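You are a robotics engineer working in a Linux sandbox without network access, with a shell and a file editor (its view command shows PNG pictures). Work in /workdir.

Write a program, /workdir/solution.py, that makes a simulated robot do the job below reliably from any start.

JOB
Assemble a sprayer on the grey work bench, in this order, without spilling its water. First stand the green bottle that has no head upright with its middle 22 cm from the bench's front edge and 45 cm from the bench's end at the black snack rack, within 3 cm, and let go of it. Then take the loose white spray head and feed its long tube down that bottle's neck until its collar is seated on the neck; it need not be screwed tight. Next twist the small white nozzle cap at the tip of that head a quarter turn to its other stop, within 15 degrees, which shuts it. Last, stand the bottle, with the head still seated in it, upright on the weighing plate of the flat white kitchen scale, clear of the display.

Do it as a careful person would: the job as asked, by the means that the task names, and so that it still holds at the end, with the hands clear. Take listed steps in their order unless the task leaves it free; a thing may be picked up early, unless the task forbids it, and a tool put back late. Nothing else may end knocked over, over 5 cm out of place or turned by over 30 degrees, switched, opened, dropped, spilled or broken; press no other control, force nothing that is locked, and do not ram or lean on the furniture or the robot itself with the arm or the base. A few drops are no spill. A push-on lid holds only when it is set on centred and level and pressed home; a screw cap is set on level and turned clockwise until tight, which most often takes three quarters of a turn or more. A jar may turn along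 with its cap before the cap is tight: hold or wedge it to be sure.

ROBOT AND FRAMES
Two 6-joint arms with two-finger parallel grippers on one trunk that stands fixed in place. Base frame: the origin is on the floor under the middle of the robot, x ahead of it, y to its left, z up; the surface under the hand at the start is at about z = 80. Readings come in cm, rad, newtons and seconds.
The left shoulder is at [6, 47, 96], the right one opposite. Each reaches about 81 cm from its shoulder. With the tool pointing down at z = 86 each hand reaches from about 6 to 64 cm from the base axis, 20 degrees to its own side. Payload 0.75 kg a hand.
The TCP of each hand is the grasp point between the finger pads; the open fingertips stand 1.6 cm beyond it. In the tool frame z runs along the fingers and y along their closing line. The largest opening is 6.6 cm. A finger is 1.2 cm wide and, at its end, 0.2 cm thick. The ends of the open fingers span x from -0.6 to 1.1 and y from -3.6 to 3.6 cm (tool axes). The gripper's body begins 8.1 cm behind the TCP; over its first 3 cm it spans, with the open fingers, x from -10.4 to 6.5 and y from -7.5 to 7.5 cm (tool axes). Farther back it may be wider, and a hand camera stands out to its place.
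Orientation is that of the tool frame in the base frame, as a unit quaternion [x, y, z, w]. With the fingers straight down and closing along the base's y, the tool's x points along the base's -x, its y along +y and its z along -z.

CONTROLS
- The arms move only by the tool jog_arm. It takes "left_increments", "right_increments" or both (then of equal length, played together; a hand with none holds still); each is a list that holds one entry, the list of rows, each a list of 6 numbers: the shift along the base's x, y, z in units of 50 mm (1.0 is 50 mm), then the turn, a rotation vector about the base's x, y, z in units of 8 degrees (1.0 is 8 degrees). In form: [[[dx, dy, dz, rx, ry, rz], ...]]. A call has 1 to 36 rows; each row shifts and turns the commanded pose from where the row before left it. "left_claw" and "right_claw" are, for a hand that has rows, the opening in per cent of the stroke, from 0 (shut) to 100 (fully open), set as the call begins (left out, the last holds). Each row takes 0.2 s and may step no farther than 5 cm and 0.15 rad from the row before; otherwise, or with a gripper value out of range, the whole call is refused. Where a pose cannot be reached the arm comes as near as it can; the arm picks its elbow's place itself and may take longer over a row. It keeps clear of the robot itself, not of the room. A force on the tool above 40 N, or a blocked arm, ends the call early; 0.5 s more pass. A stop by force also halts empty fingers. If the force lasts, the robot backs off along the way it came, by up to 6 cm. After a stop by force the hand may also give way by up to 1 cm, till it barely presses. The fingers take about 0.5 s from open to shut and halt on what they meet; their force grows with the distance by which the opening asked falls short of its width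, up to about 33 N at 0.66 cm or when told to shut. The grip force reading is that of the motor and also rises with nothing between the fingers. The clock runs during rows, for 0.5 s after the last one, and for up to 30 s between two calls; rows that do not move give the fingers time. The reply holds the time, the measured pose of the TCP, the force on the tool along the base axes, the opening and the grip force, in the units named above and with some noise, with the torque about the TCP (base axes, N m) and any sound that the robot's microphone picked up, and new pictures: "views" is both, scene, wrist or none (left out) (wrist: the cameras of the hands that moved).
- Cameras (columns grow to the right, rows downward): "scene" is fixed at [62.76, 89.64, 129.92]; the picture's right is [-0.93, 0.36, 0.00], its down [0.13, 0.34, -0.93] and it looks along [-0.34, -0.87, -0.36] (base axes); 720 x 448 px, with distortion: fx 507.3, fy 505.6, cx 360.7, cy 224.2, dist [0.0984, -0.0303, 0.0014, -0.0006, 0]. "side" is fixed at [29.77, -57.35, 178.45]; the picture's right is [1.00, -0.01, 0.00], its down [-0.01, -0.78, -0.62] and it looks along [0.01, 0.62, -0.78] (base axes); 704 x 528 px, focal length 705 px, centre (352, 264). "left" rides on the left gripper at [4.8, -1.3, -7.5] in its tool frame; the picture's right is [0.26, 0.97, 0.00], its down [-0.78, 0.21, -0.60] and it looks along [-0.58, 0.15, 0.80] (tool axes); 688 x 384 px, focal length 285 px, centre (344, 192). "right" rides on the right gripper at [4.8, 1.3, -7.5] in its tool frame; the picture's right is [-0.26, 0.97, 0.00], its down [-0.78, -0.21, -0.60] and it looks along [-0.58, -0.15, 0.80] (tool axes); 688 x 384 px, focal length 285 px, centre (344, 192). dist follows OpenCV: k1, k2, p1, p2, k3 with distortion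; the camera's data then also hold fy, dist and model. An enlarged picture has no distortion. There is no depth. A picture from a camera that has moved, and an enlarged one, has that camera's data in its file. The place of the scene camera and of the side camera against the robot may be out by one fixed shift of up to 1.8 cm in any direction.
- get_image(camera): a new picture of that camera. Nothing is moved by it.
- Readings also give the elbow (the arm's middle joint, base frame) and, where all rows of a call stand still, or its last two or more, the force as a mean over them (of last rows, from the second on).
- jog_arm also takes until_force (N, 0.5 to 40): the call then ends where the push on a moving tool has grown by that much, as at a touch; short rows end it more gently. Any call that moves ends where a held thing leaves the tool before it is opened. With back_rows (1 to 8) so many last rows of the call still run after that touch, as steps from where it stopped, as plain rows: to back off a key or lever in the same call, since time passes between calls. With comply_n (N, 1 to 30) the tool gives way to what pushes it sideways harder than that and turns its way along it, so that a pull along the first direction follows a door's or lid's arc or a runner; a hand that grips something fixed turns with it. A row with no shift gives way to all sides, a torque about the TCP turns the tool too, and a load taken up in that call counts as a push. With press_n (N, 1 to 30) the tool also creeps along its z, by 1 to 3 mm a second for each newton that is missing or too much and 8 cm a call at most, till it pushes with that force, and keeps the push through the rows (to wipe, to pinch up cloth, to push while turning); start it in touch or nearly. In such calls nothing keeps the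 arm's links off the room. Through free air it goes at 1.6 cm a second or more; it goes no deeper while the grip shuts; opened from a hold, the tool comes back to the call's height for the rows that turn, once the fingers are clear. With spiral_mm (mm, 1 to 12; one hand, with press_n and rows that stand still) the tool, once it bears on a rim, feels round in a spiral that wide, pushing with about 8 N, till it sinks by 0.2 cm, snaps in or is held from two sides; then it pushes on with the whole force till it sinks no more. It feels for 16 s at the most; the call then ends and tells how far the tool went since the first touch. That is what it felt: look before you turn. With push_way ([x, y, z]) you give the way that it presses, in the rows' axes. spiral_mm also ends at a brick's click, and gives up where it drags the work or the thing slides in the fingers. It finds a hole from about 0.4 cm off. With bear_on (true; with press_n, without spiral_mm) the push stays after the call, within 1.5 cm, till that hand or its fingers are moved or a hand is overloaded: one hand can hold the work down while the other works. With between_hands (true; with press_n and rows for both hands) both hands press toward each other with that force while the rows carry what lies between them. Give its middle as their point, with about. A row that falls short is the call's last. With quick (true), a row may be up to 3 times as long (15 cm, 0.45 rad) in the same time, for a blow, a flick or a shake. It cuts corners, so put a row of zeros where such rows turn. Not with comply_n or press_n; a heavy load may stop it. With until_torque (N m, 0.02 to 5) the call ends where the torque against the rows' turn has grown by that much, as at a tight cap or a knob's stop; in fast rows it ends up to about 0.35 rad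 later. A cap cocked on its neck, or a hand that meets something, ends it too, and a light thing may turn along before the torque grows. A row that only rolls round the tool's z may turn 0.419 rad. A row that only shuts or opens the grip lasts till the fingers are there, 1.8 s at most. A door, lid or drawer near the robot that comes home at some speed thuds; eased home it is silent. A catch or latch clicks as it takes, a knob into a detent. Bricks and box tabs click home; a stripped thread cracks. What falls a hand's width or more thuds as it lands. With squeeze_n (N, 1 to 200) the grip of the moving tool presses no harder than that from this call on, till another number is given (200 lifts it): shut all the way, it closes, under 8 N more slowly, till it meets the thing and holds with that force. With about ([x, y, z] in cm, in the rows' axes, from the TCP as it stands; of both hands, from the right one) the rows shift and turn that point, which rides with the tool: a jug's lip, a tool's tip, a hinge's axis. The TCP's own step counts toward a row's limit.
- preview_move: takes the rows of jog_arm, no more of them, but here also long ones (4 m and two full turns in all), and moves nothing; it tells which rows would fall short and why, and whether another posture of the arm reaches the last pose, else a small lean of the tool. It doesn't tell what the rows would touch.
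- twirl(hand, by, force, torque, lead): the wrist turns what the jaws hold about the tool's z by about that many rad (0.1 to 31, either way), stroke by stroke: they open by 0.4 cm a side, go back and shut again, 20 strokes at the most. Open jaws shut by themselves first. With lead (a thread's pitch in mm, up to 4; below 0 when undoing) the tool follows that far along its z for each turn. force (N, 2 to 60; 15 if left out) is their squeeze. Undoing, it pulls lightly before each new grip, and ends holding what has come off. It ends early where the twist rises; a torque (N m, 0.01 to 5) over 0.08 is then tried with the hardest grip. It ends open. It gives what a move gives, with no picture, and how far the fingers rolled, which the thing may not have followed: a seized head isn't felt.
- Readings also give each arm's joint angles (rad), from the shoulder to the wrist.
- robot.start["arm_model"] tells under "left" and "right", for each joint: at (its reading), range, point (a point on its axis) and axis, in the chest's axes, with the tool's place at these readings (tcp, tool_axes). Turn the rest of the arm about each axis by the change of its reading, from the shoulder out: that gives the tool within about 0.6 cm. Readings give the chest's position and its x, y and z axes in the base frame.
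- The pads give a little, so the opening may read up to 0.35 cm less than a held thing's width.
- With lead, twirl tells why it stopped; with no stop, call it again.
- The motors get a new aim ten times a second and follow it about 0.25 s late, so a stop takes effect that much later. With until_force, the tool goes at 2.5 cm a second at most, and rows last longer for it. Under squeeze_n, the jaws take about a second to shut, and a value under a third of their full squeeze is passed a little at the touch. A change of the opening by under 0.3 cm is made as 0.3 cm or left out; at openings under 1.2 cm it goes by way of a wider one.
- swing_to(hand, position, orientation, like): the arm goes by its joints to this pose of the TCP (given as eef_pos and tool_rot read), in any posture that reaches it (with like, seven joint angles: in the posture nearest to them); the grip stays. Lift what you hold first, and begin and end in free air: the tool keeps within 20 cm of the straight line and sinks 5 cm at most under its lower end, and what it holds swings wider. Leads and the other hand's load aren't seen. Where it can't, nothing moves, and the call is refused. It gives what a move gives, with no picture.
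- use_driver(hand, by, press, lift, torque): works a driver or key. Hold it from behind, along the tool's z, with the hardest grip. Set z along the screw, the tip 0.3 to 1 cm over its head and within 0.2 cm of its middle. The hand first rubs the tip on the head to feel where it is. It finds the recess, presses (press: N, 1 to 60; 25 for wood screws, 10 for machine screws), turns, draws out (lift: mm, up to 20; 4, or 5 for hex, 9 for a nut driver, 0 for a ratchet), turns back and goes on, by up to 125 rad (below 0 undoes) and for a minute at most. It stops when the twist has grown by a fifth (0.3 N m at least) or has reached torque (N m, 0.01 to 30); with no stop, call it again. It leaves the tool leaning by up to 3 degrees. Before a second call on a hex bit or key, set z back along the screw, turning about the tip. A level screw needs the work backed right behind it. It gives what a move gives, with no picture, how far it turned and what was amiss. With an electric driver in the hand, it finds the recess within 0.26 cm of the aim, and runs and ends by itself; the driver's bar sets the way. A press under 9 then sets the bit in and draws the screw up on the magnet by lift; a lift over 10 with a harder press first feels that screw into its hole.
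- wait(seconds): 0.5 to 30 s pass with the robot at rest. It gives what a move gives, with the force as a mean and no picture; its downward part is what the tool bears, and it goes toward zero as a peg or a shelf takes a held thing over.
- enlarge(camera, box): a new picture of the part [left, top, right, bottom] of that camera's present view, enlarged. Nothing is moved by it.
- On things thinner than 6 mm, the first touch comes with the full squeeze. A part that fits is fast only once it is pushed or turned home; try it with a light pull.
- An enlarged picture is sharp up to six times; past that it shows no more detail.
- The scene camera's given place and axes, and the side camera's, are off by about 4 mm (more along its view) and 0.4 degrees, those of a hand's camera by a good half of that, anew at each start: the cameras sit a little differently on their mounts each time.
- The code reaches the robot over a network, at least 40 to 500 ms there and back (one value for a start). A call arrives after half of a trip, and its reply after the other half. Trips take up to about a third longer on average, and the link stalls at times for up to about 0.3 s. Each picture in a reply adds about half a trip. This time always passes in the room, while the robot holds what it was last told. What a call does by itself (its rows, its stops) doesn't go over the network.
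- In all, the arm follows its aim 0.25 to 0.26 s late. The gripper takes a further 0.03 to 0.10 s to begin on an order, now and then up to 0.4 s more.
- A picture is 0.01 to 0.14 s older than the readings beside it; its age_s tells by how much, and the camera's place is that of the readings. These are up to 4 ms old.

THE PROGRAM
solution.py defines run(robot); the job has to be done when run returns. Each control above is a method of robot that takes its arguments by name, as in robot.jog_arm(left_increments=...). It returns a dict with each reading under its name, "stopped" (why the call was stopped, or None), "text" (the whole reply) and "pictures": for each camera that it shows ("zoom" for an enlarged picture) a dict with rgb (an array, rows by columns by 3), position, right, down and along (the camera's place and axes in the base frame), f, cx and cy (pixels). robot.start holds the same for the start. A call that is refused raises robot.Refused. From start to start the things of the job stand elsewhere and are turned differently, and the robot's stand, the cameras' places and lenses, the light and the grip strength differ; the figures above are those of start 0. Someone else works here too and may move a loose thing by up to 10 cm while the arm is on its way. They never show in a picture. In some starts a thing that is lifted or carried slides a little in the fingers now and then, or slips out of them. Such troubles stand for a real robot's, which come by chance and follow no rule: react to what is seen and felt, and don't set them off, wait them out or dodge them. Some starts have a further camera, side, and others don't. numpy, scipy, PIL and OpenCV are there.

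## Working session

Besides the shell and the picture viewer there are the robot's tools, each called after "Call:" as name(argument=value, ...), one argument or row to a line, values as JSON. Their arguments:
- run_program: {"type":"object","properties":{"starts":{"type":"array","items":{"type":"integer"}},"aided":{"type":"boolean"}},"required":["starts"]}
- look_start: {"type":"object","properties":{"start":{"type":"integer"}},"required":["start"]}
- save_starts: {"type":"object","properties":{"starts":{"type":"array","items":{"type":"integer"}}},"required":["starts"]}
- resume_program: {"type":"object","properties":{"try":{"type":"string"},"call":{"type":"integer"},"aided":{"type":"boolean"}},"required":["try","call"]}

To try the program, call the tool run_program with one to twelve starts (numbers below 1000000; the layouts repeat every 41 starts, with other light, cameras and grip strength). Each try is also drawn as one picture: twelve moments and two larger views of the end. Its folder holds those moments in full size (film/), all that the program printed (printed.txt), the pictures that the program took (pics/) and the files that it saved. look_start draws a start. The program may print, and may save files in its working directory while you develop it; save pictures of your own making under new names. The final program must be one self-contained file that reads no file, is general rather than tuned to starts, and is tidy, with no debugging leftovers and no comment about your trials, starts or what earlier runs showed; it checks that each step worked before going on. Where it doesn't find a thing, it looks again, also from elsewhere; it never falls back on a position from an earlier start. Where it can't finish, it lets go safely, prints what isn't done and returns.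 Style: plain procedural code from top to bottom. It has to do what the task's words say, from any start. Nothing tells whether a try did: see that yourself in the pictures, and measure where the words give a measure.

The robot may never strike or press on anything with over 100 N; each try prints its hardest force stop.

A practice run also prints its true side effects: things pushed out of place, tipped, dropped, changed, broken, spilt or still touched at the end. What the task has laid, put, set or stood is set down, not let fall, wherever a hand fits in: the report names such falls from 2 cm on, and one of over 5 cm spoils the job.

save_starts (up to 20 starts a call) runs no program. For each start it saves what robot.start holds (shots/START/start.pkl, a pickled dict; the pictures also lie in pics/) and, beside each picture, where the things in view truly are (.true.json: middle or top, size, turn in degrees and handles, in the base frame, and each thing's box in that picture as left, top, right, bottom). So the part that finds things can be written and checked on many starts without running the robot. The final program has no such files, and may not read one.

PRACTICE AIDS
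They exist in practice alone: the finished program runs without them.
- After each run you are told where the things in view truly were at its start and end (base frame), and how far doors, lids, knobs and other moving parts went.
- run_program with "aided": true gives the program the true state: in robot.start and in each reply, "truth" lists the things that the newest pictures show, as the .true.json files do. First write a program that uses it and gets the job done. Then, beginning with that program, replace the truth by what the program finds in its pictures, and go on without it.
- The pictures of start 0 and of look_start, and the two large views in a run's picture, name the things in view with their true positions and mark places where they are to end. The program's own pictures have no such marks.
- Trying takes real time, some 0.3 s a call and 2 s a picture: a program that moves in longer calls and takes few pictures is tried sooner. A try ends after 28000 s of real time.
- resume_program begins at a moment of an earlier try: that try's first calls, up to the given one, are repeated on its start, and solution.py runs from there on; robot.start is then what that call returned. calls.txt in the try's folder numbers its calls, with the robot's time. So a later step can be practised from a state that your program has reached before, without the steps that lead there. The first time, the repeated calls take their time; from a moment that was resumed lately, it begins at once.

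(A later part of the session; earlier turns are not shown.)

```bash
cd /workdir && cat src/00_head.py src/10_motion.py src/20_shapes.py
```

```text
import cv2
import numpy as np
from numpy.linalg import inv, norm
from scipy.spatial import ConvexHull
from scipy.spatial.transform import Rotation

X, Y, Z = np.eye(3)
HANDS = ('left', 'right')
JOINTS = [0, 1, 3, 4, 5, 6]
WRISTS = ((0.0, 1.2), (0.0, -0.8), (1.5, 0.8), (-1.5, 0.8), (1.5, -0.8), (-1.5, -0.8))
# Command less reading (rad) of each joint after it has moved down (first row) or up (second row).
LAG = np.array([[-4.3, -35, -13, -2, -5, -5], [4.3, -2, 1.5, 2, 5, 5]]) / 1000
LAG_SPREAD = np.array([3, 20, 8, 0, 0, 0]) / 1000
BENCH_TOP = 80.0

now, arms, things = {}, {}, {}


# ---------------------------------------------------------------- geometry

def unit(v):
    v = np.asarray(v, float)
    return v / np.linalg.norm(v, axis=-1, keepdims=True)


def rot(vector):
    return cv2.Rodrigues(np.asarray(vector, float))[0]


def turn_of(pose):
    return Rotation.from_matrix(pose[:3, :3]).as_rotvec()


def frame(position, axes=np.eye(3)):
    pose = np.eye(4)
    pose[:3, :3], pose[:3, 3] = axes, position
    return pose


def spin(axis, degrees):
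    return frame([0, 0, 0], rot(unit(axis) * np.radians(degrees)))


def carry(pose, points):
    return np.asarray(points, float) @ pose[:3, :3].T + pose[:3, 3]


def blend(a, b, part):
    return frame(a[:3, 3] + part * (b[:3, 3] - a[:3, 3]), rot(part * turn_of(b @ inv(a))) @ a[:3, :3])


def gap(a, b):
    """Distance (cm) and angle (degrees) between two poses."""
    return norm(a[:3, 3] - b[:3, 3]), np.degrees(norm(turn_of(a @ inv(b))))


def bearing(v):
    return np.degrees(np.arctan2(v[1], v[0]))


def wrap(degrees):
    return (degrees + 180) % 360 - 180


def aim(point, heading, pitch, roll=0.0, back=0.0):
    """Tool pose that points at a point from `back` cm away; at roll 0 the camera is on top."""
    return frame(point) @ spin(Z, heading) @ spin(Y, pitch + 90) @ spin(Z, 180 + roll) @ frame(-back * Z)


# ---------------------------------------------------------------- arms

def call(name, **arguments):
    reply = getattr(now['robot'], name)(**arguments)
    if 'left_eef_pos' in reply:
        now['reading'] = reply
    return reply


def tool(hand):
    reading = now['reading']
    return frame(reading[hand + '_eef_pos'], Rotation.from_quat(reading[hand + '_tool_rot']).as_matrix())


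def joints(hand):
    return np.array(now['reading'][hand + '_joint angles'])[JOINTS]


def opening(hand):
    return now['reading'][hand + '_gripper_width']


def set_up_arms(robot):
    now.update(robot=robot, reading=robot.start)
    chest = frame(robot.start['chest position'], np.array(robot.start['chest axes']).T)
    for hand in HANDS:
        model = {key: np.array(value, float) for key, value in robot.start['arm_model'][hand].items()}
        arms[hand] = dict(
            at=model['at'][JOINTS], range=model['range'][JOINTS],
            point=carry(chest, model['point'][JOINTS]), axis=unit(model['axis'][JOINTS] @ chest[:3, :3].T),
            tool=chest @ frame(model['tcp'], Rotation.from_matrix(model['tool_axes'].T).as_matrix()),
            command=tool(hand), lag=LAG.copy(), way=np.zeros(6, int))


def forward(hand, angles):
    """Tool pose, joint places and joint axes at these joint angles."""
    arm = arms[hand]
    pose, places, axes = np.eye(4), [], []
    for point, axis, angle in zip(arm['point'], arm['axis'], angles - arm['at']):
        places.append(carry(pose, point))
        axes.append(pose[:3, :3] @ axis)
        turn = rot(axis * angle)
        pose = pose @ frame(point - turn @ point, turn)
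    return pose @ arm['tool'], np.array(places), np.array(axes)


def inverse(hand, goal, angles):
    """Joint angles for a tool pose, found from a guess, and the miss that is left (cm)."""
    low, high = arms[hand]['range'].T
    for _ in range(25):
        pose, places, axes = forward(hand, angles)
        miss = np.r_[goal[:3, 3] - pose[:3, 3], 20 * turn_of(goal @ inv(pose))]
        if norm(miss) < 0.005:
            break
        slope = np.c_[np.cross(axes, pose[:3, 3] - places), 20 * axes].T
        step = np.linalg.solve(slope.T @ slope + (0.05 + 0.3 * norm(miss)) * np.eye(6), slope.T @ miss)
        angles = np.clip(angles + step / max(1, 1.5 * abs(step).max()), low, high)
    return angles, norm(miss)


def strain(hand, angles):
    """How awkward a posture is: near a joint limit, at full stretch or with a straight wrist."""
    low, high = arms[hand]['range'].T
    places = forward(hand, angles)[1]
    near_limit = np.maximum(0, 0.3 - np.minimum(angles - low, high - angles)).sum() / 0.15
    stretched = max(0, norm(places[4] - places[1]) - 55.5) / 2
    straight = max(0, 0.45 - abs(angles[4])) / 0.15
    return near_limit ** 2 + stretched ** 2 + straight ** 2


def posture(hand, poses, guesses=None):
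    """The easiest posture in which to pass through these poses: (cost, joint angles at the first)."""
    if guesses is None:
        arm = arms[hand]
        waist = np.radians(bearing(poses[0][:3, 3] - arm['point'][0])) * np.sign(arm['axis'][0][2])
        guesses = [np.array([waist, 0.2, 1.5, roll, bend, twist]) for roll, bend in WRISTS for twist in (-1.6, 1.6)]
    best, tried = (np.inf, None), []
    for guess in guesses:
        first, miss = inverse(hand, poses[0], guess)
        if miss > 0.1 or any(abs(first - other).max() < 0.1 for other in tried):
            continue
        tried.append(first)
        angles, cost = first, strain(hand, first)
        for a, b in zip(poses, poses[1:]):
            count = int(max(gap(a, b)[0] / 5, gap(a, b)[1] / 15)) + 1
            for i in range(count):
                angles, miss = inverse(hand, blend(a, b, (i + 1) / count), angles)
                cost = max(cost, strain(hand, angles)) if miss < 0.1 else np.inf
                if cost == np.inf:
                    break
        cost += 0.05 * abs(first - joints(hand)).sum()
        if cost < best[0]:
            best = cost, first
    return best


def send(hand, commands, rest=1, **options):
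    """Play a list of commanded poses as rows; returns why the arm stopped, if it did."""
    arm = arms[hand]
    rows = []
    for command in commands:
        shift, turn = command[:3, 3] - arm['command'][:3, 3], turn_of(command @ inv(arm['command']))
        count = int(max(norm(shift) / 4.5, norm(turn) / 0.14)) + 1
        rows += [list(np.r_[shift / 5, turn / np.radians(8)] / count)] * count
        arm['command'] = command
    rows += [[0.0] * 6] * rest
    for i in range(0, len(rows), 36):
        reply = call('jog_arm', **{hand + '_increments': [rows[i:i + 36]]}, **options)
        stopped = reply['stopped'] or next((key for key in reply if 'out of reach' in key), None)
        if stopped:
            note('stopped', hand, stopped)  # dev
            arm['command'] = tool(hand)
            return stopped
    return None


def glide(hand, goals, pace=2.0, turn_pace=6.0, free=True):
    """Go straight through the goals, each joint led by the lag that its friction causes."""
    arm = arms[hand]
    pose = tool(hand)
    angles = began = inverse(hand, pose, joints(hand))[0]
    lead = inverse(hand, arm['command'], angles)[0] - angles
    lead[3:] = np.clip(lead[3:], -0.01, 0.01)
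    way, driven, commands = arm['way'].copy(), np.zeros(6, bool), []
    for goal in goals:
        count = int(max(gap(pose, goal)[0] / pace, gap(pose, goal)[1] / turn_pace)) + 1
        for i in range(count):
            between = blend(pose, goal, (i + 1) / count)
            ahead = inverse(hand, between, angles)[0]
            moving = abs(ahead - began) > 0.0012
            way[moving], driven[moving] = (ahead > began)[moving], True
            lead[moving] = arm['lag'][way, range(6)][moving]
            angles, began = ahead, np.where(moving, ahead, began)
            commands.append(forward(hand, angles + lead)[0] @ inv(forward(hand, angles)[0]) @ between)
        pose = goal
    stopped = send(hand, commands)
    if free and not stopped:
        seen = np.clip(angles + lead - inverse(hand, tool(hand), angles)[0], LAG[0] - LAG_SPREAD, LAG[1] + LAG_SPREAD)
        for j in np.flatnonzero(driven[:3]):
            arm['lag'][way[j], j] = np.clip(seen[j], *(LAG[way[j], j] + LAG_SPREAD[j] * np.array([-1, 1])))
    arm['way'] = way
    return stopped


def move(hand, goal, within=0.3, **options):
    """Go straight to a pose and correct until the reading is close enough to it."""
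    for _ in range(5):
        stopped = glide(hand, [goal], **options)
        if stopped or gap(tool(hand), goal)[0] < within:
            break
    return stopped


def swing(hand, goal, angles=None):
    """Go to a pose by the joints, through free air; returns whether the arm got there."""
    if angles is None:
        angles = posture(hand, [goal])[1]
    if angles is None:
        return False
    try:
        reply = call('swing_to', hand=hand, position=list(goal[:3, 3]),
                     orientation=list(Rotation.from_matrix(goal[:3, :3]).as_quat()), like=list(np.insert(angles, 2, 0.0)))
    except now['robot'].Refused:
        note('swing refused', hand, goal[:3, 3], sys.exc_info()[1])  # dev
        return False
    arms[hand]['command'] = tool(hand) if reply['stopped'] else goal
    return gap(tool(hand), goal)[0] < 4


def grip(hand, width, squeeze=200):
    """Set the opening (cm); at 0 the fingers close on what is between them with that squeeze."""
    send(hand, [], rest=6 if width == 0 else 3, squeeze_n=squeeze, **{hand + '_claw': min(100.0, width / 6.6 * 100)})
    return opening(hand)



# ---------------------------------------------------------------- shapes of the things (cm)

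def lathe(profile, sides=24):
    """Points of a round body about z, from (radius, height) pairs."""
    angles = np.arange(sides) * 2 * np.pi / sides
    return np.array([[r * np.cos(a), r * np.sin(a), z] for r, z in profile for a in angles])


def slab(side, half_width):
    """Points of a flat body, from its (x, z) side view."""
    return np.array([[x, y, z] for x, z in side for y in (-half_width, half_width)])


def rod(start, end, radius):
    ring = lathe([(radius, 0)], 8)
    return np.r_[ring + start, ring + end]


def plate(middle, half_x, half_y, corner, heights):
    ring = lathe([(corner, z) for z in heights], 16)
    return np.vstack([ring + [middle + x * (half_x - corner), y * (half_y - corner), 0] for x in (-1, 1) for y in (-1, 1)])


def solid(colour, points):
    hull = ConvexHull(points)
    return dict(colour=colour, points=points[hull.vertices], planes=np.unique(hull.equations.round(3), axis=0))


def fingers(width):
    finger = np.array([[-0.3, 0, 1.7], [0.75, 0, 1.7], [-0.3, 0.2, 1.7], [0.75, 0.2, 1.7], [-1.0, 0, -6.5], [-1.0, 2.4, -6.5],
                       [2.3, 0.4, -3.7], [2.3, 2.8, -3.7], [2.8, 0.4, -4.8], [2.8, 2.8, -4.8], [2.8, 0.4, -6.5], [2.8, 2.8, -6.5]])
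    return [solid('black', (finger + Y * width / 2) * [1, side, 1]) for side in (-1, 1)]


# The bottle's origin is the middle of its foot.
BOTTLE = [solid('green', lathe([(3.5, 0), (3.9, 0.3), (4.1, 0.8), (4.17, 2), (3.87, 4.5), (3.29, 7.5), (2.62, 10), (2.1, 11.3), (1.35, 12.5)], 32)),
          solid('green', lathe([(1.37, 12.5), (1.37, 14.1)]))]
# The head's origin is the middle of the collar's mouth; z is up when it is seated and x points to the nozzle.
COLLAR = solid('mint', lathe([(1.7, 0), (1.7, 1.4)]))
STEM = solid('white', lathe([(1.35, 1.4), (1.0, 2.7)], 16))
HOOD = [solid('white', slab([(5.15, 3.95), (5.1, 6.27), (2.1, 6.77), (-1.4, 6.5), (-2.1, 6.17), (-3.6, 4.92), (-3.65, 4.1), (-2.5, 3.8)], 1.22)),
        solid('white', slab([(-2.45, 3.85), (-1.5, 2.6), (1.83, 2.74), (3.4, 3.9)], 1.22))]
NOZZLE = solid('grey', carry(frame([0, 0, 5.3]) @ spin(Y, 90), lathe([(0.78, 5.15), (0.69, 6.55), (0.44, 6.95)], 16)))
TRIGGER = [solid('white', slab([(3.72, 3.9), (5.2, 3.95), (5.35, 1.45), (3.8, 1.9)], 0.54)),
           solid('white', slab([(5.35, 1.45), (3.8, 1.9), (6.73, -1.39), (6.52, -1.53)], 0.54))]
TUBE_LINE = np.array([[0, 0, 0], [0, 0, -4], [0.26, 0, -8.5], [0.83, 0, -12.15]])
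TUBE = [solid('white', rod(a, b, 0.2)) for a, b in zip(TUBE_LINE, TUBE_LINE[1:])]
HEAD = [COLLAR, STEM, *HOOD, NOZZLE, *TRIGGER, *TUBE]
# The height of the collar's mouth over the bottle's foot when it is seated; the whole sprayer keeps the head's origin.
SEAT = 13.4
SPRAYER = HEAD[:-len(TUBE)] + [solid('green', part['points'] - SEAT * Z) for part in BOTTLE]
# The scale's origin is on the bench under the middle of its weighing plate; the display lies toward -x.
SCALE = [solid('white', plate(-1.8, 11, 8.5, 1.5, (1.2, 1.8))),
         solid('display', plate(-10.3, 1.3, 2.9, 0.05, (1.8, 1.82)))]
# An edge of the bench top runs along y, with the bench toward +x.
EDGE = [dict(colour='bench', points=np.array([[0, 40.0, 0], [0, -40, 0]]))]


def block(x, y, z):
    return solid('black', np.array([[a, b, c] for a in x for b in y for c in z], float))


GRIPPER = [block((-2.7, 2.7), (-7.5, 7.5), (-13, -8)), block((-10.4, 6.5), (-2.7, 2.7), (-13, -7.5)), block((-4.5, 4.5), (-4.5, 4.5), (-26, -8))]
# The bench, the snack rack beyond its end and the shelf at its back, from the front corner at that end.
FURNITURE = [block((-60, 90), (-150, 0), (-80, 0)), block((18, 120), (1, 60), (-80, 120)), block((56, 90), (-150, 0), (0, 80))]
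```

```bash
cd /workdir && cat src/30_vision.py src/35_finding.py src/38_planning.py
```

```text
# ---------------------------------------------------------------- seeing

# How much an edge counts for each colour where the inside is brighter, greener, darker or less green than the outside.
CONTRAST = dict(white=(1, 0, 0.5, 0.6), grey=(0.9, 0, 0.9, 0.6), green=(0, 1, 0.4, 0),
                mint=(0.8, 1, 0.3, 0), display=(0, 1, 1, 0), bench=(1, 0, 0, 0))
# How far (cm and degrees) a hand may truly be from its reading, and a standing thing from where it was thought to be.
HAND_SPREAD = (0.5, 0.5, 0.5, 2.5, 2.5, 2.5)
STANDING = (10, 10, 0.05, 0.2, 0.2, 20)


def body(parts, pose, spread):
    """A thing or a hand whose pose is to be fitted, with what is known of that pose beforehand."""
    return dict(parts=parts, pose=pose, prior=pose, spread=np.r_[spread[:3], np.radians(spread[3:])])


def develop(view, shrink=1.0):
    """Add to a view its brightness and greenness, and their slopes in units of the picture's noise."""
    rgb = cv2.resize(view['rgb'].astype(np.float32), None, fx=shrink, fy=shrink, interpolation=cv2.INTER_AREA)
    red, green, blue = np.moveaxis(np.log(cv2.GaussianBlur(rgb * view['balance'], (0, 0), 1.0) + 20), -1, 0)
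    shades = np.dstack([(red + green + blue) / 3, green - red - np.maximum(0, blue - green)])
    slopes = np.stack([cv2.Sobel(shades, -1, 1, 0), cv2.Sobel(shades, -1, 0, 1)], -1) / 8
    slopes /= 3 * np.median(norm(slopes[::3, ::3], axis=-1), axis=(0, 1))[:, None] + 0.004
    return dict(view, shades=shades, slopes=slopes.astype(np.float32), lens=view['lens'] * shrink)


def camera_pose(picture):
    axes = np.c_[picture['right'], picture['down'], picture['along']]
    return frame(picture['position'], Rotation.from_matrix(axes).as_matrix())


def view_of(picture, eye, mount, balance):
    lens = np.array([picture['f'], picture['cx'], picture['cy']], float)
    return develop(dict(rgb=picture['rgb'], lens=lens, eye=eye, mount=mount, balance=balance))


def white_balance(rgb):
    pixels = rgb[::4, ::4].reshape(-1, 3).astype(np.float32) + 1
    pixels = pixels[pixels[:, 1] > np.median(pixels[:, 1])]
    return np.median(pixels[:, [1]] / pixels, axis=0)


def camera_of(view):
    return view['eye']['pose'] @ view['mount']


def project(view, points):
    """Pixels and depths of points in the base frame."""
    local = carry(inv(camera_of(view)), points)
    depth = np.maximum(local[..., 2], 0.1)
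    return view['lens'][0] * local[..., :2] / depth[..., None] + view['lens'][1:] - 0.5, depth


def point_at(view, pixel, height):
    """The point at this height that a pixel shows."""
    camera = camera_of(view)
    ray = camera[:3, :3] @ np.r_[(np.asarray(pixel) + 0.5 - view['lens'][1:]) / view['lens'][0], 1]
    return camera[:3, 3] + ray * (height - camera[2, 3]) / min(ray[2], -0.01)


def entry(part, origin, points, margin):
    """How far along the rays from origin to points they enter a solid (1 is at the point; inf if they miss it)."""
    normals, offsets = part['planes'][:, :3], part['planes'][:, 3] - margin
    rate = (points - origin) @ normals.T + 1e-9
    cross = -(normals @ origin + offsets) / rate
    first, last = np.where(rate < 0, cross, 0).max(1), np.where(rate > 0, cross, np.inf).min(1)
    return np.where(first < last, first, np.inf)


def outline(view, thing, others=(), spacing=0.3):
    """Visible points on a thing's outline in its own frame, their outward normals in the picture and their colours."""
    points, normals, owners = [], [], []
    for i, part in enumerate(thing['parts']):
        corners = part['points']
        pixels = project(view, carry(thing['pose'], corners))[0]
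        if 'planes' in part:
            order = cv2.convexHull(pixels.astype(np.float32), clockwise=True, returnPoints=False)[:, 0]
            corners, pixels = corners[np.r_[order, order[0]]], pixels[np.r_[order, order[0]]]
        sides = np.diff(pixels, axis=0)
        depth = project(view, carry(thing['pose'], corners.mean(0)))[1]
        way = np.r_[0, np.cumsum(norm(sides, axis=1) + 1e-6)] * depth / view['lens'][0]
        marks = np.arange(spacing / 2, way[-1], max(spacing, way[-1] / 150))
        points.append(np.column_stack([np.interp(marks, way, column) for column in corners.T]))
        normals.append(unit(sides[np.searchsorted(way, marks) - 1, ::-1] * [-1, 1] + 1e-9))
        owners.append(np.full(len(marks), i))
    points, normals, owners = np.vstack(points), np.vstack(normals), np.concatenate(owners)
    colours = np.array([part['colour'] for part in thing['parts']])[owners]
    pixels = project(view, carry(thing['pose'], points))[0]
    seen = ((pixels > 2) & (pixels < np.array(view['shades'].shape[1::-1]) - 3)).all(1)
    for other in (thing, view['eye'], *others):
        origin = carry(inv(other['pose']), camera_of(view)[:3, 3])
        local = carry(inv(other['pose']) @ thing['pose'], points)
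        for i, part in enumerate(other['parts']):
            if 'planes' in part and other is thing:
                blends_in = np.where(colours == part['colour'], 1e9, 0.999)
                seen &= (owners == i) | (entry(part, origin, local, 0.0) > blends_in)
            elif 'planes' in part:
                seen &= entry(part, origin, local, 0.15) > 1
    return points[seen], normals[seen], colours[seen]


def strength(slopes, normals, contrast):
    """How well (0 to 1) the slopes show an edge with this outward normal, and the edge's steepness."""
    inward = -(slopes * normals[..., None, :]).sum(-1)
    sure = (inward / np.sqrt((slopes ** 2).sum(-1) + 1)) ** 3
    votes = np.concatenate([sure, -sure], -1) * contrast
    return votes.max(-1), (np.maximum(0, np.concatenate([inward, -inward], -1)) * contrast).sum(-1)


def match(view, thing, reach, others=()):
    """Pair the outline with the edges that lie within reach (cm) of it."""
    points, normals, colours = outline(view, thing, others)
    sighting = dict(view=view, thing=thing, points=points, normals=normals, pixels=normals, weights=np.zeros(len(points)), score=0.0)
    if len(points) < 12:
        return sighting
    pixels, depth = project(view, carry(thing['pose'], points))
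    size = view['lens'][0] / np.median(depth)
    span = int(max(2, reach * size)) + 1
    steps = np.arange(-span, span + 1)
    grid = (pixels[:, None] + steps[:, None] * normals[:, None]).astype(np.float32)
    slopes = cv2.remap(view['slopes'].reshape(*view['shades'].shape[:2], 4), grid, None, cv2.INTER_LINEAR)
    sure, steep = strength(slopes.reshape(len(points), -1, 2, 2), normals[:, None], np.array([CONTRAST[c] for c in colours])[:, None])
    before, peak, after = steep[:, :-2], steep[:, 1:-1], steep[:, 2:]
    sure = sure[:, 1:-1] * (peak > before) * (peak >= after) * (peak / (steep.max(1, keepdims=True) + 1e-6)) ** 0.3
    pick = np.arange(len(points)), (sure * (1 - 0.6 * (steps[1:-1] / span) ** 2)).argmax(1)
    offset = steps[1:-1][pick[1]] + np.clip((after - before) / (2 * (2 * peak - before - after) + 1e-6), -0.5, 0.5)[pick]
    noise = np.hypot(0.5, 0.06 * size)
    return dict(sighting, pixels=pixels + offset[:, None] * normals, weights=sure[pick], noise=noise, reach=span / 3,
                score=float(np.mean(sure[pick] / (1 + (offset / (2.5 * noise)) ** 4))))


def adjust(sightings, rounds=2):
    """Move the things and the hands' cameras so that the outlines lie on their edges."""
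    sightings = [s for s in sightings if s['weights'].sum() > 0]
    bodies = list({id(b): b for s in sightings for b in (s['thing'], s['view']['eye'])}.values())
    slot = {id(b): slice(6 * i, 6 * i + 6) for i, b in enumerate(bodies)}
    for _ in range(rounds if bodies else 0):
        firmness = np.concatenate([b['spread'] for b in bodies]) ** -2.0
        matrix = np.diag(firmness)
        pull = firmness * np.concatenate([np.r_[b['prior'][:3, 3] - b['pose'][:3, 3], turn_of(b['prior'] @ inv(b['pose']))] for b in bodies])
        for s in sightings:
            view, normals = s['view'], s['normals']
            points = carry(s['thing']['pose'], s['points'])
            pixels, depth = project(view, points)
            miss = ((s['pixels'] - pixels) * normals).sum(1)
            way = np.c_[view['lens'][0] * normals, -((pixels - view['lens'][1:]) * normals).sum(1)] / depth[:, None] @ camera_of(view)[:3, :3].T
            rows = np.zeros((len(points), len(pull)))
            for b, sign in ((s['thing'], 1), (view['eye'], -1)):
                rows[:, slot[id(b)]] = sign * np.c_[way, np.cross(points - b['pose'][:3, 3], way)]
            tolerance = max(1.5 * s['noise'], s['reach'], 1.5 * np.median(abs(miss)))
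            weights = s['weights'] / (1 + (miss / tolerance) ** 2) ** 2 * min(1, 60 / len(points)) / (tolerance / 1.5) ** 2
            matrix += rows.T @ (rows * weights[:, None])
            pull += rows.T @ (weights * miss)
        for b, step in zip(bodies, np.linalg.solve(matrix, pull).reshape(-1, 6)):
            b['pose'] = frame(b['pose'][:3, 3] + step[:3], rot(step[3:]) @ b['pose'][:3, :3])


def fit(views, things, reaches=(0.8, 0.6, 0.4, 0.3, 0.2, 0.2), others=()):
    """Fit the things to all the views together; returns what was sighted of each in each."""
    for reach in reaches:
        sightings = [match(view, thing, reach, [t for t in (*things, *others) if t is not thing]) for view in views for thing in things]
        adjust(sightings)
    return sightings


def find(view, parts, seeds, spread, reach, others=(), tries=4):
    """Search for a thing within reach (cm) of the seed poses; returns the best sighting."""
    eye, nothing = view['eye'], dict(score=0.0, points=[])
    if not seeds:
        return nothing
    size = view['lens'][0] / np.median(project(view, np.array(seeds)[:, :3, 3])[1])
    coarse = develop(view, min(1, 7 / size)) if size > 8 else view
    span = int(reach * min(size, 7)) + 2
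    ways = np.array([[np.cos(a), np.sin(a)] for a in np.arange(16) * np.pi / 8], np.float32)
    maps = {}
    for colour in {part['colour'] for part in parts}:
        layers = np.array([cv2.dilate(strength(coarse['slopes'], way, np.float32(CONTRAST[colour]))[0], np.ones((5, 5))) for way in ways])
        maps[colour] = np.pad(layers - 0.7 * layers.mean(0), ((0, 0), (span, span), (span, span)))
    found = []
    for seed in seeds:
        points, normals, colours = outline(coarse, body(parts, seed, spread), others, 0.6)
        pixels, depth = project(coarse, carry(seed, points))
        if len(points) > 10:
            votes = sum(maps[colour][k, v:v + 2 * span + 1, u:u + 2 * span + 1]
                        for (u, v), k, colour in zip(pixels.round().astype(int), (normals @ ways.T).argmax(1), colours))
            votes = cv2.GaussianBlur(votes, (0, 0), 1.5) / (len(points) + 15)
            shift = (np.array(np.unravel_index(votes.argmax(), votes.shape))[::-1] - span) * np.median(depth) / coarse['lens'][0]
            found.append((votes.max(), seed, frame(camera_of(view)[:3, :2] @ shift) @ seed))
    best, began = (nothing, eye['pose']), eye['pose']
    for _, seed, pose in sorted(found, key=lambda entry: -entry[0])[:tries]:
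        thing, eye['pose'] = dict(body(parts, seed, spread), pose=pose), began
        best = max(best, (fit([view], [thing], others=others)[0], eye['pose']), key=lambda entry: merit(entry[0]))
    eye['pose'] = best[1]
    return best[0]


def merit(sighting):
    return sighting['score'] * len(sighting['points']) / (len(sighting['points']) + 30)


# ---------------------------------------------------------------- finding the things

# The ways in which the loose head can lie, as the direction that is up in its own frame.
RESTS = ((0.97, 0, 0.26), (0, 0, -1), (0, 1, -0.07), (0, -1, -0.07))
UPRIGHT = (10, 10, 0.05, 0.2, 0.2, 0.01)
LYING = (10, 10, 0.4, 5, 5, 20)


def patches(view, mask, least, most):
    """The middles (pixels) of the patches over the bench whose area (cm2) is in this range, the largest first."""
    count, _, stats, middles = cv2.connectedComponentsWithStats(cv2.morphologyEx(mask.astype(np.uint8), cv2.MORPH_CLOSE, np.ones((5, 5))))
    found = []
    for area, middle in zip(stats[1:, cv2.CC_STAT_AREA], middles[1:]):
        place = point_at(view, middle, BENCH_TOP + 3)
        area = area * (project(view, place)[1] / view['lens'][0]) ** 2
        if least < area < most and 15 < place[0] < 88 and -45 < place[1] < 60:
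            found.append((-area, tuple(middle)))
    return [middle for _, middle in sorted(found)[:5]]


def tones(view):
    """Brightness and greenness against those of the bench."""
    shades = view['shades']
    bench = np.median(shades[shades[..., 0] > np.median(shades[..., 0])], axis=0)
    return np.moveaxis(cv2.GaussianBlur(shades, (0, 0), 1.0) - bench, -1, 0)


def resting(up, heading):
    """The pose of the head when it lies over the origin with this side up."""
    lean = np.cross(unit(up), Z) + 1e-6 * Y
    pose = spin(Z, heading) @ spin(lean, np.degrees(np.arccos(unit(up)[2])))
    return frame(Z * (BENCH_TOP - min(carry(pose, part['points'])[:, 2].min() for part in HEAD))) @ pose


def find_bottle(view, others=()):
    bright, green = tones(view)
    seeds = [frame(point_at(view, pixel, BENCH_TOP + 5) - 5 * Z) for pixel in patches(view, (green > 0.12) & (bright < 0.1), 15, 300)]
    return find(view, BOTTLE, seeds, UPRIGHT, 5, others, 2)


def find_head(view, others=()):
    bright, green = tones(view)
    pixels, seeds = patches(view, (green > 0.08) & (bright > -0.3), 0.4, 16), []
    for pose in [resting(up, heading) for up in RESTS for heading in range(0, 360, 12)]:
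        collar = carry(pose, 0.7 * Z)
        seeds += [frame(point_at(view, pixel, collar[2]) - collar) @ pose for pixel in pixels]
    return find(view, HEAD, seeds, LYING, 2.5, others, 6)


def find_scale(view, others=()):
    seeds = [frame(point_at(view, pixel, BENCH_TOP + 1.8) - 1.8 * Z) @ spin(Z, heading) @ frame(1.8 * X)
             for pixel in patches(view, tones(view)[0] > 0.35, 100, 700) for heading in range(0, 360, 10)]
    return find(view, SCALE, seeds, STANDING, 6, others)


def find_edge(view, middle, heading):
    """The long edge of the bench that passes within 15 cm of a point, with the bench toward this heading."""
    guess = frame(middle) @ spin(Z, heading)
    seeds = [guess @ frame(shift * X) @ spin(Z, turn) for shift in range(-15, 16, 3) for turn in range(-8, 9, 2)]
    best = find(view, EDGE, seeds, (10, 10, 0.05, 0.1, 0.1, 3), 1.5)
    if best['score'] > 0:
        # The rim's lower edge lies just outside the top's: take the innermost clear line.
        lines = [dict(best['thing'], pose=best['thing']['pose'] @ frame(shift * X)) for shift in np.arange(3, -0.1, -0.2)]
        line = next(line for line in lines if match(view, line, 0.1)['score'] >= 0.7 * best['score'] or line is lines[-1])
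        line['prior'] = line['pose']
        best = fit([view], [line], (0.2, 0.2, 0.2))[0]
    return best


# ---------------------------------------------------------------- planning moves

# The hand and wrist behind the fingertips, as balls: x, y, z in the tool frame and radius.
BALLS = np.array([[0.7, -4.3, -4.5, 1.8], [0.7, 4.3, -4.5, 1.8], [0, -4.8, -10.3, 2.7], [0, 4.8, -10.3, 2.7],
                  [4, 0, -9.5, 2.7], [-7.6, 0, -10.5, 2.8], [0, 0, -13, 4.5], [0, 0, -20, 5]])
FREE_AIR = BENCH_TOP + 33


def backed(pose, distance):
    return pose @ frame(-distance * Z)


def lifted(pose, height):
    return frame(height * Z) @ pose


def raised(pose, level=FREE_AIR):
    return lifted(pose, max(0.0, level - pose[2, 3]))


def outward(hand, point):
    """The heading from a hand's shoulder to a point."""
    return bearing(point - arms[hand]['point'][0])


def clearance(pose, obstacles):
    """The least gap (cm) between the hand at this pose and the obstacles."""
    gaps = [np.inf]
    for thing in obstacles:
        middles = carry(inv(thing['pose']) @ pose, BALLS[:, :3])
        gaps += [((middles @ part['planes'][:, :3].T + part['planes'][:, 3]).max(1) - BALLS[:, 3]).min() for part in thing['parts']]
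    return min(gaps)


def effort(hand, path, obstacles, guesses=None):
    """How hard it is to take the hand along a path (inf if it can't be done), and the joint angles to begin with."""
    room = min(clearance(blend(a, b, part), obstacles) for a, b in zip(path, path[1:] + path[-1:]) for part in (0, 0.25, 0.5, 0.75))
    if room < 0.7:
        return np.inf, None
    cost, angles = posture(hand, path, guesses)
    return cost + max(0, 3 - room) ** 2 / 2, angles


def easiest(hand, paths, obstacles, guesses=None):
    """The cost of the easiest of these paths, that path and the joint angles to begin with."""
    costs = [effort(hand, path, obstacles, guesses) for path in paths]
    best = int(np.argmin([cost for cost, _ in costs]))
    return costs[best][0], paths[best], costs[best][1]
```

```bash
cd /workdir && cat src/40_looking.py src/50_job.py src/90_run.py dev/dbg.py
```

```text
# ---------------------------------------------------------------- looking with the hands

GOOD = 0.33


def set_up_cameras(robot):
    for hand in HANDS:
        picture = robot.start['pictures'][hand]
        arms[hand].update(mount=inv(tool(hand)) @ camera_pose(picture), balance=white_balance(picture['rgb']))


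def look(hand, earlier=None):
    """A view from a hand. After a short move, the hand is taken to be off its reading as it was in an earlier view."""
    picture = call('get_image', camera=hand)['pictures'][hand]
    reading = camera_pose(picture) @ inv(arms[hand]['mount'])
    eye = body(fingers(opening(hand)), reading, HAND_SPREAD)
    if earlier:
        eye = body(eye['parts'], shifted(reading, earlier['reading'], earlier['eye']['pose']), np.array(HAND_SPREAD) / 2)
    return dict(view_of(picture, eye, arms[hand]['mount'], arms[hand]['balance']), reading=reading)


def shifted(pose, old, new):
    """A pose shifted and turned, about its own origin, as much as it takes to get from old to new."""
    return frame(pose[:3, 3] + new[:3, 3] - old[:3, 3], new[:3, :3] @ old[:3, :3].T @ pose[:3, :3])


def station(hand, target, heading, pitch, distance):
    """The tool pose from which the camera, hanging under the wrist, looks at a target."""
    return aim(target, heading, pitch, 180, distance) @ spin(Z, 90) @ inv(arms[hand]['mount'])


def hand_body(hand, pose=None):
    return body(fingers(opening(hand)) + GRIPPER, tool(hand) if pose is None else pose, HAND_SPREAD)


def expect(thing, pose, spread):
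    thing.update(body(thing['parts'], pose, spread))


def sight(view, thing, reach, others=(), variants=(np.eye(4),)):
    """Seek a known thing near where it is expected, in one view by itself."""
    view['eye']['pose'] = view['eye']['prior']
    spread = np.r_[thing['spread'][:3], np.degrees(thing['spread'][3:])]
    return find(view, thing['parts'], [thing['prior'] @ variant for variant in variants], spread, reach, others, 3)


def reconcile(pairs):
    """Bring the good ones among (thing, sighting) pairs from several views into agreement; returns those."""
    sightings = [dict(sighting, thing=thing) for thing, sighting in pairs if merit(sighting) > GOOD]
    for sighting in sightings:
        sighting['view']['eye']['pose'] = sighting['view']['eye']['prior']
    adjust(sightings, 25)
    return sightings


def count(sightings, thing):
    return sum(s['thing'] is thing and merit(s) > GOOD for s in sightings)


def survey(attempt):
    """Look over the bench from three places for its edges, the bottle and the head; returns the names of those seen."""
    sideways, higher = (0, 10, -10, 5)[attempt % 4], 3 * (attempt % 2)
    places = (((10, 30 + sideways), 0), ((10, 8 + sideways), 0), ((19, 58 + sideways / 3), sideways - 50))
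    views = []
    for (x, y), heading in places:
        if swing('left', station('left', [x, y, BENCH_TOP + 44 + higher], heading, 50, 0)):
            views.append(look('left'))
    if not views:
        return set()
    seekers = dict(bottle=(find_bottle, views), head=(find_head, views),
                   front=(lambda view: find_edge(view, [28, 15, BENCH_TOP], 0), views),
                   end=(lambda view: find_edge(view, [55, 50, BENCH_TOP], -90), views[-1:]))
    found, pairs = {}, []
    for name, (seek, chosen) in seekers.items():
        sightings = []
        for view in chosen:
            view['eye']['pose'] = view['eye']['prior']
            sightings.append(seek(view))
            record('survey ' + name, [sightings[-1]])  # dev
        best = max(sightings, key=merit)
        if merit(best) > GOOD:
            thing = found[name] = dict(best['thing'], pose=best['thing']['prior'])
            pairs += [(thing, s) for s in sightings if merit(s) > GOOD and alike(s['thing'], best['thing'])]
    for name, heading in (('front', 0), ('end', -90)):
        if name in found:
            found[name]['prior'] = frame(found[name]['pose'][:3, 3]) @ spin(Z, heading)
    sightings = reconcile(pairs)
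    record('survey', sightings)  # dev
    things.update(found)
    if 'front' in found and 'end' in found and 'room' not in things:
        inward = np.array([found[name]['pose'][:2, 0] for name in ('front', 'end')])
        corner = np.linalg.solve(inward, [found[name]['pose'][:2, 0] @ found[name]['pose'][:2, 3] for name in ('front', 'end')])
        now['spot'] = np.r_[corner + np.linalg.solve(inward, [22, 45]), BENCH_TOP]
        things['room'] = body(FURNITURE, frame(np.r_[corner, BENCH_TOP]) @ spin(Z, bearing(inward[0])), STANDING)
    return set(found) if 'room' in things else set()


def alike(a, b):
    """Whether two fits from different views can be the same thing in the same pose."""
    offset = carry(inv(a['pose']), b['pose'][:3, 3]) * ((1, 0, 0) if a['parts'] is EDGE else 1)
    return norm(offset) < 9 and gap(a['pose'], b['pose'])[1] < 20


# ---------------------------------------------------------------- handling

def holds(hand, width):
    return abs(opening(hand) - width) < 0.55


def withdraw(hand, distance=8):
    """Open the hand, back it off and raise it into free air."""
    if opening(hand) < 5:
        grip(hand, min(6.6, opening(hand) + 2.2))
    pose = tool(hand)
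    paths = [[pose, backed(pose, part * distance), raised(backed(pose, part * distance), FREE_AIR - lower)]
             for part in (1, 0.7) for lower in (0, 5, 10)]
    path = next((path for path in paths if posture(hand, path, [joints(hand)])[0] < 30), paths[-1])
    glide(hand, path[1:], pace=3)
    grip(hand, 6.6)


def close_in(hand, thing, grasp, spread, path, angles, others=(), distances=(4, 0), width=6.6):
    """Swing to the start of a path and bring the open hand, by sight, to its grasp on a thing."""
    if not swing(hand, path[0], angles) or glide(hand, path[1:2], pace=3):
        return False
    view = None
    for distance in distances:
        view = look(hand, view)
        expect(thing, thing['pose'], spread)
        sighting = sight(view, thing, 3, others)
        record('close in %g' % distance, [sighting])  # dev
        if merit(sighting) < GOOD:
            return False
        thing['pose'] = sighting['thing']['pose']
        if abs(opening(hand) - width) > 0.4:
            grip(hand, width)
        if move(hand, shifted(backed(thing['pose'] @ grasp, distance), view['eye']['pose'], view['reading']), 0.15 if distance == 0 else 0.4):
            return False
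    return True


def approach(pose, distance=9):
    return [raised(backed(pose, distance)), backed(pose, distance), pose]


# ---------------------------------------------------------------- step 1: the bottle to its place

def stand_bottle(attempt):
    seen = survey(attempt)
    if 'bottle' not in seen:
        return False
    bottle, spot = things['bottle'], now['spot']
    check('spot', spot)  # dev
    obstacles = [things[name] for name in ('room', 'head') if name in things]
    paths = []
    for off in (-45, -30, -15, 15, 30, 45):
        for pitch in (10, 25, 40, 55):
            start, end = (aim(place + 13.2 * Z, outward('left', place) + off, pitch) for place in (bottle['pose'][:3, 3], spot))
            paths.append(approach(start) + approach(end, 8)[::-1])
    cost, path, angles = easiest('left', paths, obstacles)
    note('plan bottle', cost, angles)  # dev
    if angles is None:
        return False
    if not close_in('left', bottle, inv(bottle['pose']) @ path[2], UPRIGHT, path, angles):
        withdraw('left')
        return False
    grip('left', 0, 25)
    check('grip')  # dev
    start = tool('left')
    end = frame(np.r_[spot[:2], start[2, 3]], path[3][:3, :3] @ path[2][:3, :3].T @ start[:3, :3])
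    if holds('left', 2.6) and not glide('left', [lifted(start, 1.5)], pace=0.7):
        move('left', lifted(end, 1.3), pace=1.5)
    check('over')  # dev
    if holds('left', 2.6):
        glide('left', [lifted(tool('left'), start[2, 3] - 0.7 - tool('left')[2, 3])], pace=0.4, free=False)
    check('down')  # dev
    grip('left', 6.6)
    glide('left', [backed(tool('left'), 8)])
    expect(bottle, frame(spot), UPRIGHT)
    sighting = sight(look('left'), bottle, 4)
    record('placed', [sighting])  # dev
    withdraw('left', 0)
    if merit(sighting) < GOOD:
        return False
    bottle['pose'] = sighting['thing']['pose']
    check('placed', spot)  # dev
    return norm(bottle['pose'][:2, 3] - spot[:2]) < 1.5


# ---------------------------------------------------------------- step 2: the head into the bottle

# Grasps in the head's frame: (tool pose, width between the fingers, opening to come in with).
GRASPS = ([(aim([1.4, 0, 4.7], 180, pitch), 2.4, 6.6) for pitch in (5, 20, 35)]
          + [(aim([0, 0, 0.6], side, pitch, roll, 0.45), 3.3, 5.4) for side in (-90, 90) for pitch in (0, 12) for roll in (0, 180)])
HOVER = 14.6
LYING_KNOWN = (2, 2, 0.3, 2, 2, 3)


def over_neck(heading, height):
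    """The head's pose at this height over its seat, with its curved tube in the middle of the bottle's mouth."""
    bend = np.interp(height - 0.7, -TUBE_LINE[:, 2], TUBE_LINE[:, 0])
    return frame(things['bottle']['pose'][:3, 3] + (SEAT + height) * Z) @ spin(Z, heading) @ frame(-bend * X)


def plan_insertion():
    """The best grasp on the head and heading for its nozzle: (cost, grasp, heading, path to the grasp, joint angles)."""
    room, bottle, head = things['room'], things['bottle'], things['head']
    facing = outward('left', bottle['pose'][:3, 3]) + 180
    plans = [(np.inf, None, None, None, None)]
    for grasp in GRASPS:
        pose = head['pose'] @ grasp[0]
        path = approach(pose) + [raised(pose)]
        cost, angles = effort('left', path, [room, bottle])
        for turn in range(-60, 61, 10) if cost < np.inf else ():
            low, high = (over_neck(facing + turn, height) @ grasp[0] for height in (0, HOVER + 4))
            later = effort('left', [high] + approach(low, 8)[::-1], [room])[0]
            plans.append((cost + later + (max(0, abs(turn) - 35) / 8) ** 2 + turn / 200, grasp, facing + turn, path, angles))
    return min(plans, key=lambda plan: plan[0])


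def plan_watch(heading, grasp):
    """Two far and two near places from which the right hand sees the head go into the bottle."""
    foot = things['bottle']['pose'][:3, 3]
    obstacles = [things['room'], things['bottle']]
    obstacles += [hand_body('left', backed(over_neck(heading, height) @ grasp, back)) for height, back in ((HOVER, 0), (7, 0), (0, 0), (0, 8))]
    middle = outward('right', foot)
    paths = [[station('right', foot + height * Z, middle + shift + side * 32, 28, distance)
              for height, distance, side in ((19, 33, -1), (19, 33, 1), (12, 26, 1), (12, 26, -1))] for shift in (0, -10, 10, 20, 30)]
    return easiest('right', paths, obstacles)


def watch(stations, in_hand, grasp):
    """Fit the bottle and the held head from two sides; returns whether both were seen well."""
    bottle, head = things['bottle'], things['head']
    expect(bottle, bottle['pose'], (3, 3) + UPRIGHT[2:])
    expect(head, tool('left') @ inv(in_hand), (1.5, 1.5, 1.5, 6, 6, 6))
    slips = [grasp @ spin(Y, a) @ spin(X, b) @ spin(Z, c) @ inv(grasp) for a in range(-20, 21, 5) for b in (-5, 0, 5) for c in (-5, 0, 5)]
    views, pairs = [], []
    for pose in sorted(stations, key=lambda pose: gap(pose, tool('right'))[0]):
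        glide('right', [pose], pace=4, turn_pace=7.5)
        views.append(look('right'))
        pairs.append((bottle, sight(views[-1], bottle, 4)))
        record('watch bottle', [pairs[-1][1]])  # dev
        pairs.append((head, sight(views[-1], head, 4, [bottle, hand_body('left', head['prior'] @ grasp)], slips)))
        record('watch head', [pairs[-1][1]])  # dev
    reconcile(pairs)
    sightings = fit(views, [bottle, head], (0.4, 0.3, 0.2, 0.2), [hand_body('left', head['pose'] @ grasp)])
    record('watch', sightings)  # dev
    check('watch')  # dev
    return count(sightings, bottle) == 2 and count(sightings, head) == 2


def off_seat():
    """How far (cm) the collar is from its seat: sideways and upward."""
    offset = things['head']['pose'][:3, 3] - things['bottle']['pose'][:3, 3] - SEAT * Z
    return norm(offset[:2]), offset[2]


def feed_tube(heading, grasp, width, stations):
    """Lower the held head in stages, lining it up with the neck by sight before each."""
    head, in_hand = things['head'], grasp
    stages, stage = ((HOVER, 0.3), (10, 0.5), (2, 0.15), (0, 0.25)), 0
    for _ in range(12):
        height, tolerance = stages[stage]
        if not holds('left', width):
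            return False
        if not watch(stations[:2] if height > 5 else stations[2:], in_hand, grasp):
            continue
        in_hand = inv(head['pose']) @ tool('left')
        goal = over_neck(heading, height)
        lead = TUBE_LINE[-1] if height > 5 else np.zeros(3)
        miss = norm((carry(head['pose'], lead) - carry(goal, lead))[:2])
        note('stage', height, 'miss %.2f' % miss, 'gap', np.array(gap(head['pose'], goal)), 'off seat', np.array(off_seat()))  # dev
        if height == 0:
            if max(off_seat()) < 0.3:
                return True
            stage -= 1
            glide('left', [lifted(tool('left'), 1)], pace=0.5)
        elif miss < tolerance and gap(head['pose'], goal)[1] < 3.5:
            stage += 1
        height = stages[stage][0]
        move('left', over_neck(heading, max(height, 1.1)) @ in_hand, 0.1, pace=1.2)
        if height == 0:
            glide('left', [over_neck(heading, -0.9) @ in_hand], pace=0.3, free=False)
    return False


def seat_head(attempt):
    if (attempt or 'head' not in things) and not {'head', 'bottle'} <= survey(attempt):
        return False
    cost, grasp, heading, path, angles = plan_insertion()
    note('plan head', cost, heading, angles, grasp and (grasp[0][:3, 2], grasp[0][:3, 0]))  # dev
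    if cost == np.inf:
        return False
    grasp, width, gape = grasp
    if not close_in('left', things['head'], grasp, LYING_KNOWN, path, angles, [things['bottle']], width=gape):
        withdraw('left')
        return False
    grip('left', 0, 30)
    check('grip head')  # dev
    if not holds('left', width):
        withdraw('left')
        return False
    glide('left', [lifted(tool('left'), 3), raised(tool('left'))])
    check('lifted')  # dev
    low, high = (over_neck(heading, height) @ grasp for height in (0, HOVER + 4))
    cost, stations, watch_angles = plan_watch(heading, grasp)
    note('plan watch', cost, watch_angles)  # dev
    seated = (swing('left', high, posture('left', [high] + approach(low, 8)[::-1])[1])
              and swing('right', stations[0], watch_angles)
              and not move('left', over_neck(heading, HOVER + 1) @ grasp, 0.5)
              and feed_tube(heading, grasp, width, stations))
    withdraw('left')
    withdraw('right', 0)
    check('seated')  # dev
    return seated


# ---------------------------------------------------------------- the job

def run(robot):
    set_up_arms(robot)
    set_up_cameras(robot)
    swing('right', aim([26, -38, FREE_AIR + 3], 20, 90, 180))
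    steps = [(stand_bottle, 'stand the bottle at its place'), (seat_head, 'seat the head in the bottle')]
    for i, (step, _) in enumerate(steps):
        if not any(step(attempt) for attempt in range(3)):
            print('Not done:', '; '.join(text for _, text in steps[i:]))
            return
# ---- development only
import pickle, time, sys, os
np.set_printoptions(precision=2, suppress=True, linewidth=220)
LOG, NOTES, TRUE, T0 = [], [], {}, time.time()
_call = call
def truth_of(t):
    T = {}
    for x in t: T.setdefault(x['name'], []).append(x)
    o = {}
    if 'green spray bottle' in T:
        b = T['green spray bottle'][0]; o['bottle'] = frame(np.array(b['centre']) - [0, 0, 7.1]); o['tilt'] = b['tilt']
    if "green bottle's nozzle" in T:
        n = T["green bottle's nozzle"][0]; o['nozzle'] = n['now']
        tr = [a for a in T.get('trigger', []) if norm(np.array(a['pivot']) - n['pivot']) < 3]
        if tr:
            x = unit(n['axis']); y = np.array(tr[0]['axis'], float); y = unit(y - x * (x @ y))
            o['head'] = frame(n['pivot'], np.c_[x, y, np.cross(x, y)]) @ frame([-5.5, 0, -5.3])
    if 'kitchen scale pan' in T: o['scale'] = frame(np.array(T['kitchen scale pan'][0]['top']) - [0, 0, 1.8])
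    if "strip for the arms' bases" in T:
        s = T["strip for the arms' bases"][0]['top']; o['corner'] = np.array([s[0] - 13, s[1] + 75, 80.])
    return o
def call(name, **kw):
    r = _call(name, **kw)
    if 'truth' in r:
        t = truth_of(r['truth']); TRUE.update(t); TRUE['fresh'] = set(t)
    LOG.append((name, kw, r))
    return r
def note(*a):
    NOTES.append('[%d t=%.0f r=%.0f] ' % (len(LOG) - 1, now['reading']['time_s'], time.time() - T0) + ' '.join('%.2f' % x if isinstance(x, float) else str(x) for x in a))
def err(a, b): return np.r_[a[:3, 3] - b[:3, 3], np.degrees(turn_of(a @ inv(b)))].round(1)
def draw(view, sightings, out=480):
    im = (255 * (view['rgb'][..., ::-1] / 255.) ** .7).astype(np.uint8)
    for s in sightings:
        for p, w in zip(project(view, carry(s['thing']['pose'], s['points']))[0][::2], s['weights'][::2]):
            cv2.circle(im, (int(p[0] * 8), int(p[1] * 8)), 7, (0, 255, 255) if w > .3 else (0, 0, 255), -1, cv2.LINE_AA, 3)
    return im
NAMES = {id(BOTTLE): 'bottle', id(HEAD): 'head', id(SCALE): 'scale', id(EDGE): 'edge', id(SPRAYER): 'sprayer'}
def record(tag, sightings):
    ss = [s for s in sightings if len(s['points'])]; txt = []
    for s in ss:
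        n = NAMES.get(id(s['thing']['parts']), '?'); t = TRUE.get('head' if n == 'sprayer' else n)
        txt.append('%s %.2f/%d' % (n, merit(s), len(s['points'])) + (' %s' % err(s['thing']['pose'], t) if t is not None and len(ss) == 1 else ''))
    if len(ss) == 1 and 'reading' in ss[0]['view']: txt.append('eye %s' % err(ss[0]['view']['eye']['pose'], ss[0]['view']['reading']))
    note('see', tag + ':', *txt)
    if len(sightings) > 1 or not tag.startswith(('survey ', 'watch ')):
        for k, v in enumerate({id(s['view']): s['view'] for s in ss}.values()):
            cv2.imwrite('o%03d_%s_%d.jpg' % (len(LOG) - 1, tag.replace(' ', '_'), k), draw(v, [s for s in ss if s['view'] is v]))
def check(tag, spot=None):
    r = now['reading']; txt = ['w %.2f %.2f' % (opening('left'), opening('right')), 'F', np.round(r['left_contact_force']), np.round(r['right_contact_force'])]
    if 'bottle' in TRUE:
        txt += ['TRUE bottle', TRUE['bottle'][:3, 3], 'tilt', TRUE['tilt']]
        if spot is not None and 'corner' in TRUE: txt += ['spot err', spot - TRUE['corner'] - [22, -45, 0], 'bottle-spot', TRUE['bottle'][:3, 3] - TRUE['corner'] - [22, -45, 0]]
        if 'head' in TRUE and tag in ('watch', 'seated', 'final'):
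            d = TRUE['head'][:3, 3] - TRUE['bottle'][:3, 3]
            txt += ['rel', d - SEAT * Z, 'fit-true', things['head']['pose'][:3, 3] - things['bottle']['pose'][:3, 3] - d, err(things['head']['pose'], TRUE['head'])[3:], '' if 'head' in TRUE['fresh'] else 'STALE']
        elif 'head' in TRUE and 'head' in tag: txt += ['tcp in head', carry(inv(TRUE['head']), tool('left')[:3, 3])]
        if 'nozzle' in TRUE and ('nozzle' in tag or tag == 'final'): txt += ['nozzle', TRUE['nozzle']]
    note('check', tag, *txt)
_run = run
def run(robot):
    LOG.append(('start', {}, robot.start))
    if 'truth' in robot.start: TRUE.update(truth_of(robot.start['truth']), fresh=set())
    try: _run(robot)
    finally:
        pickle.dump(LOG, open('log.pkl', 'wb')); open('notes.txt', 'w').write('\n'.join(NOTES) + '\n')
```

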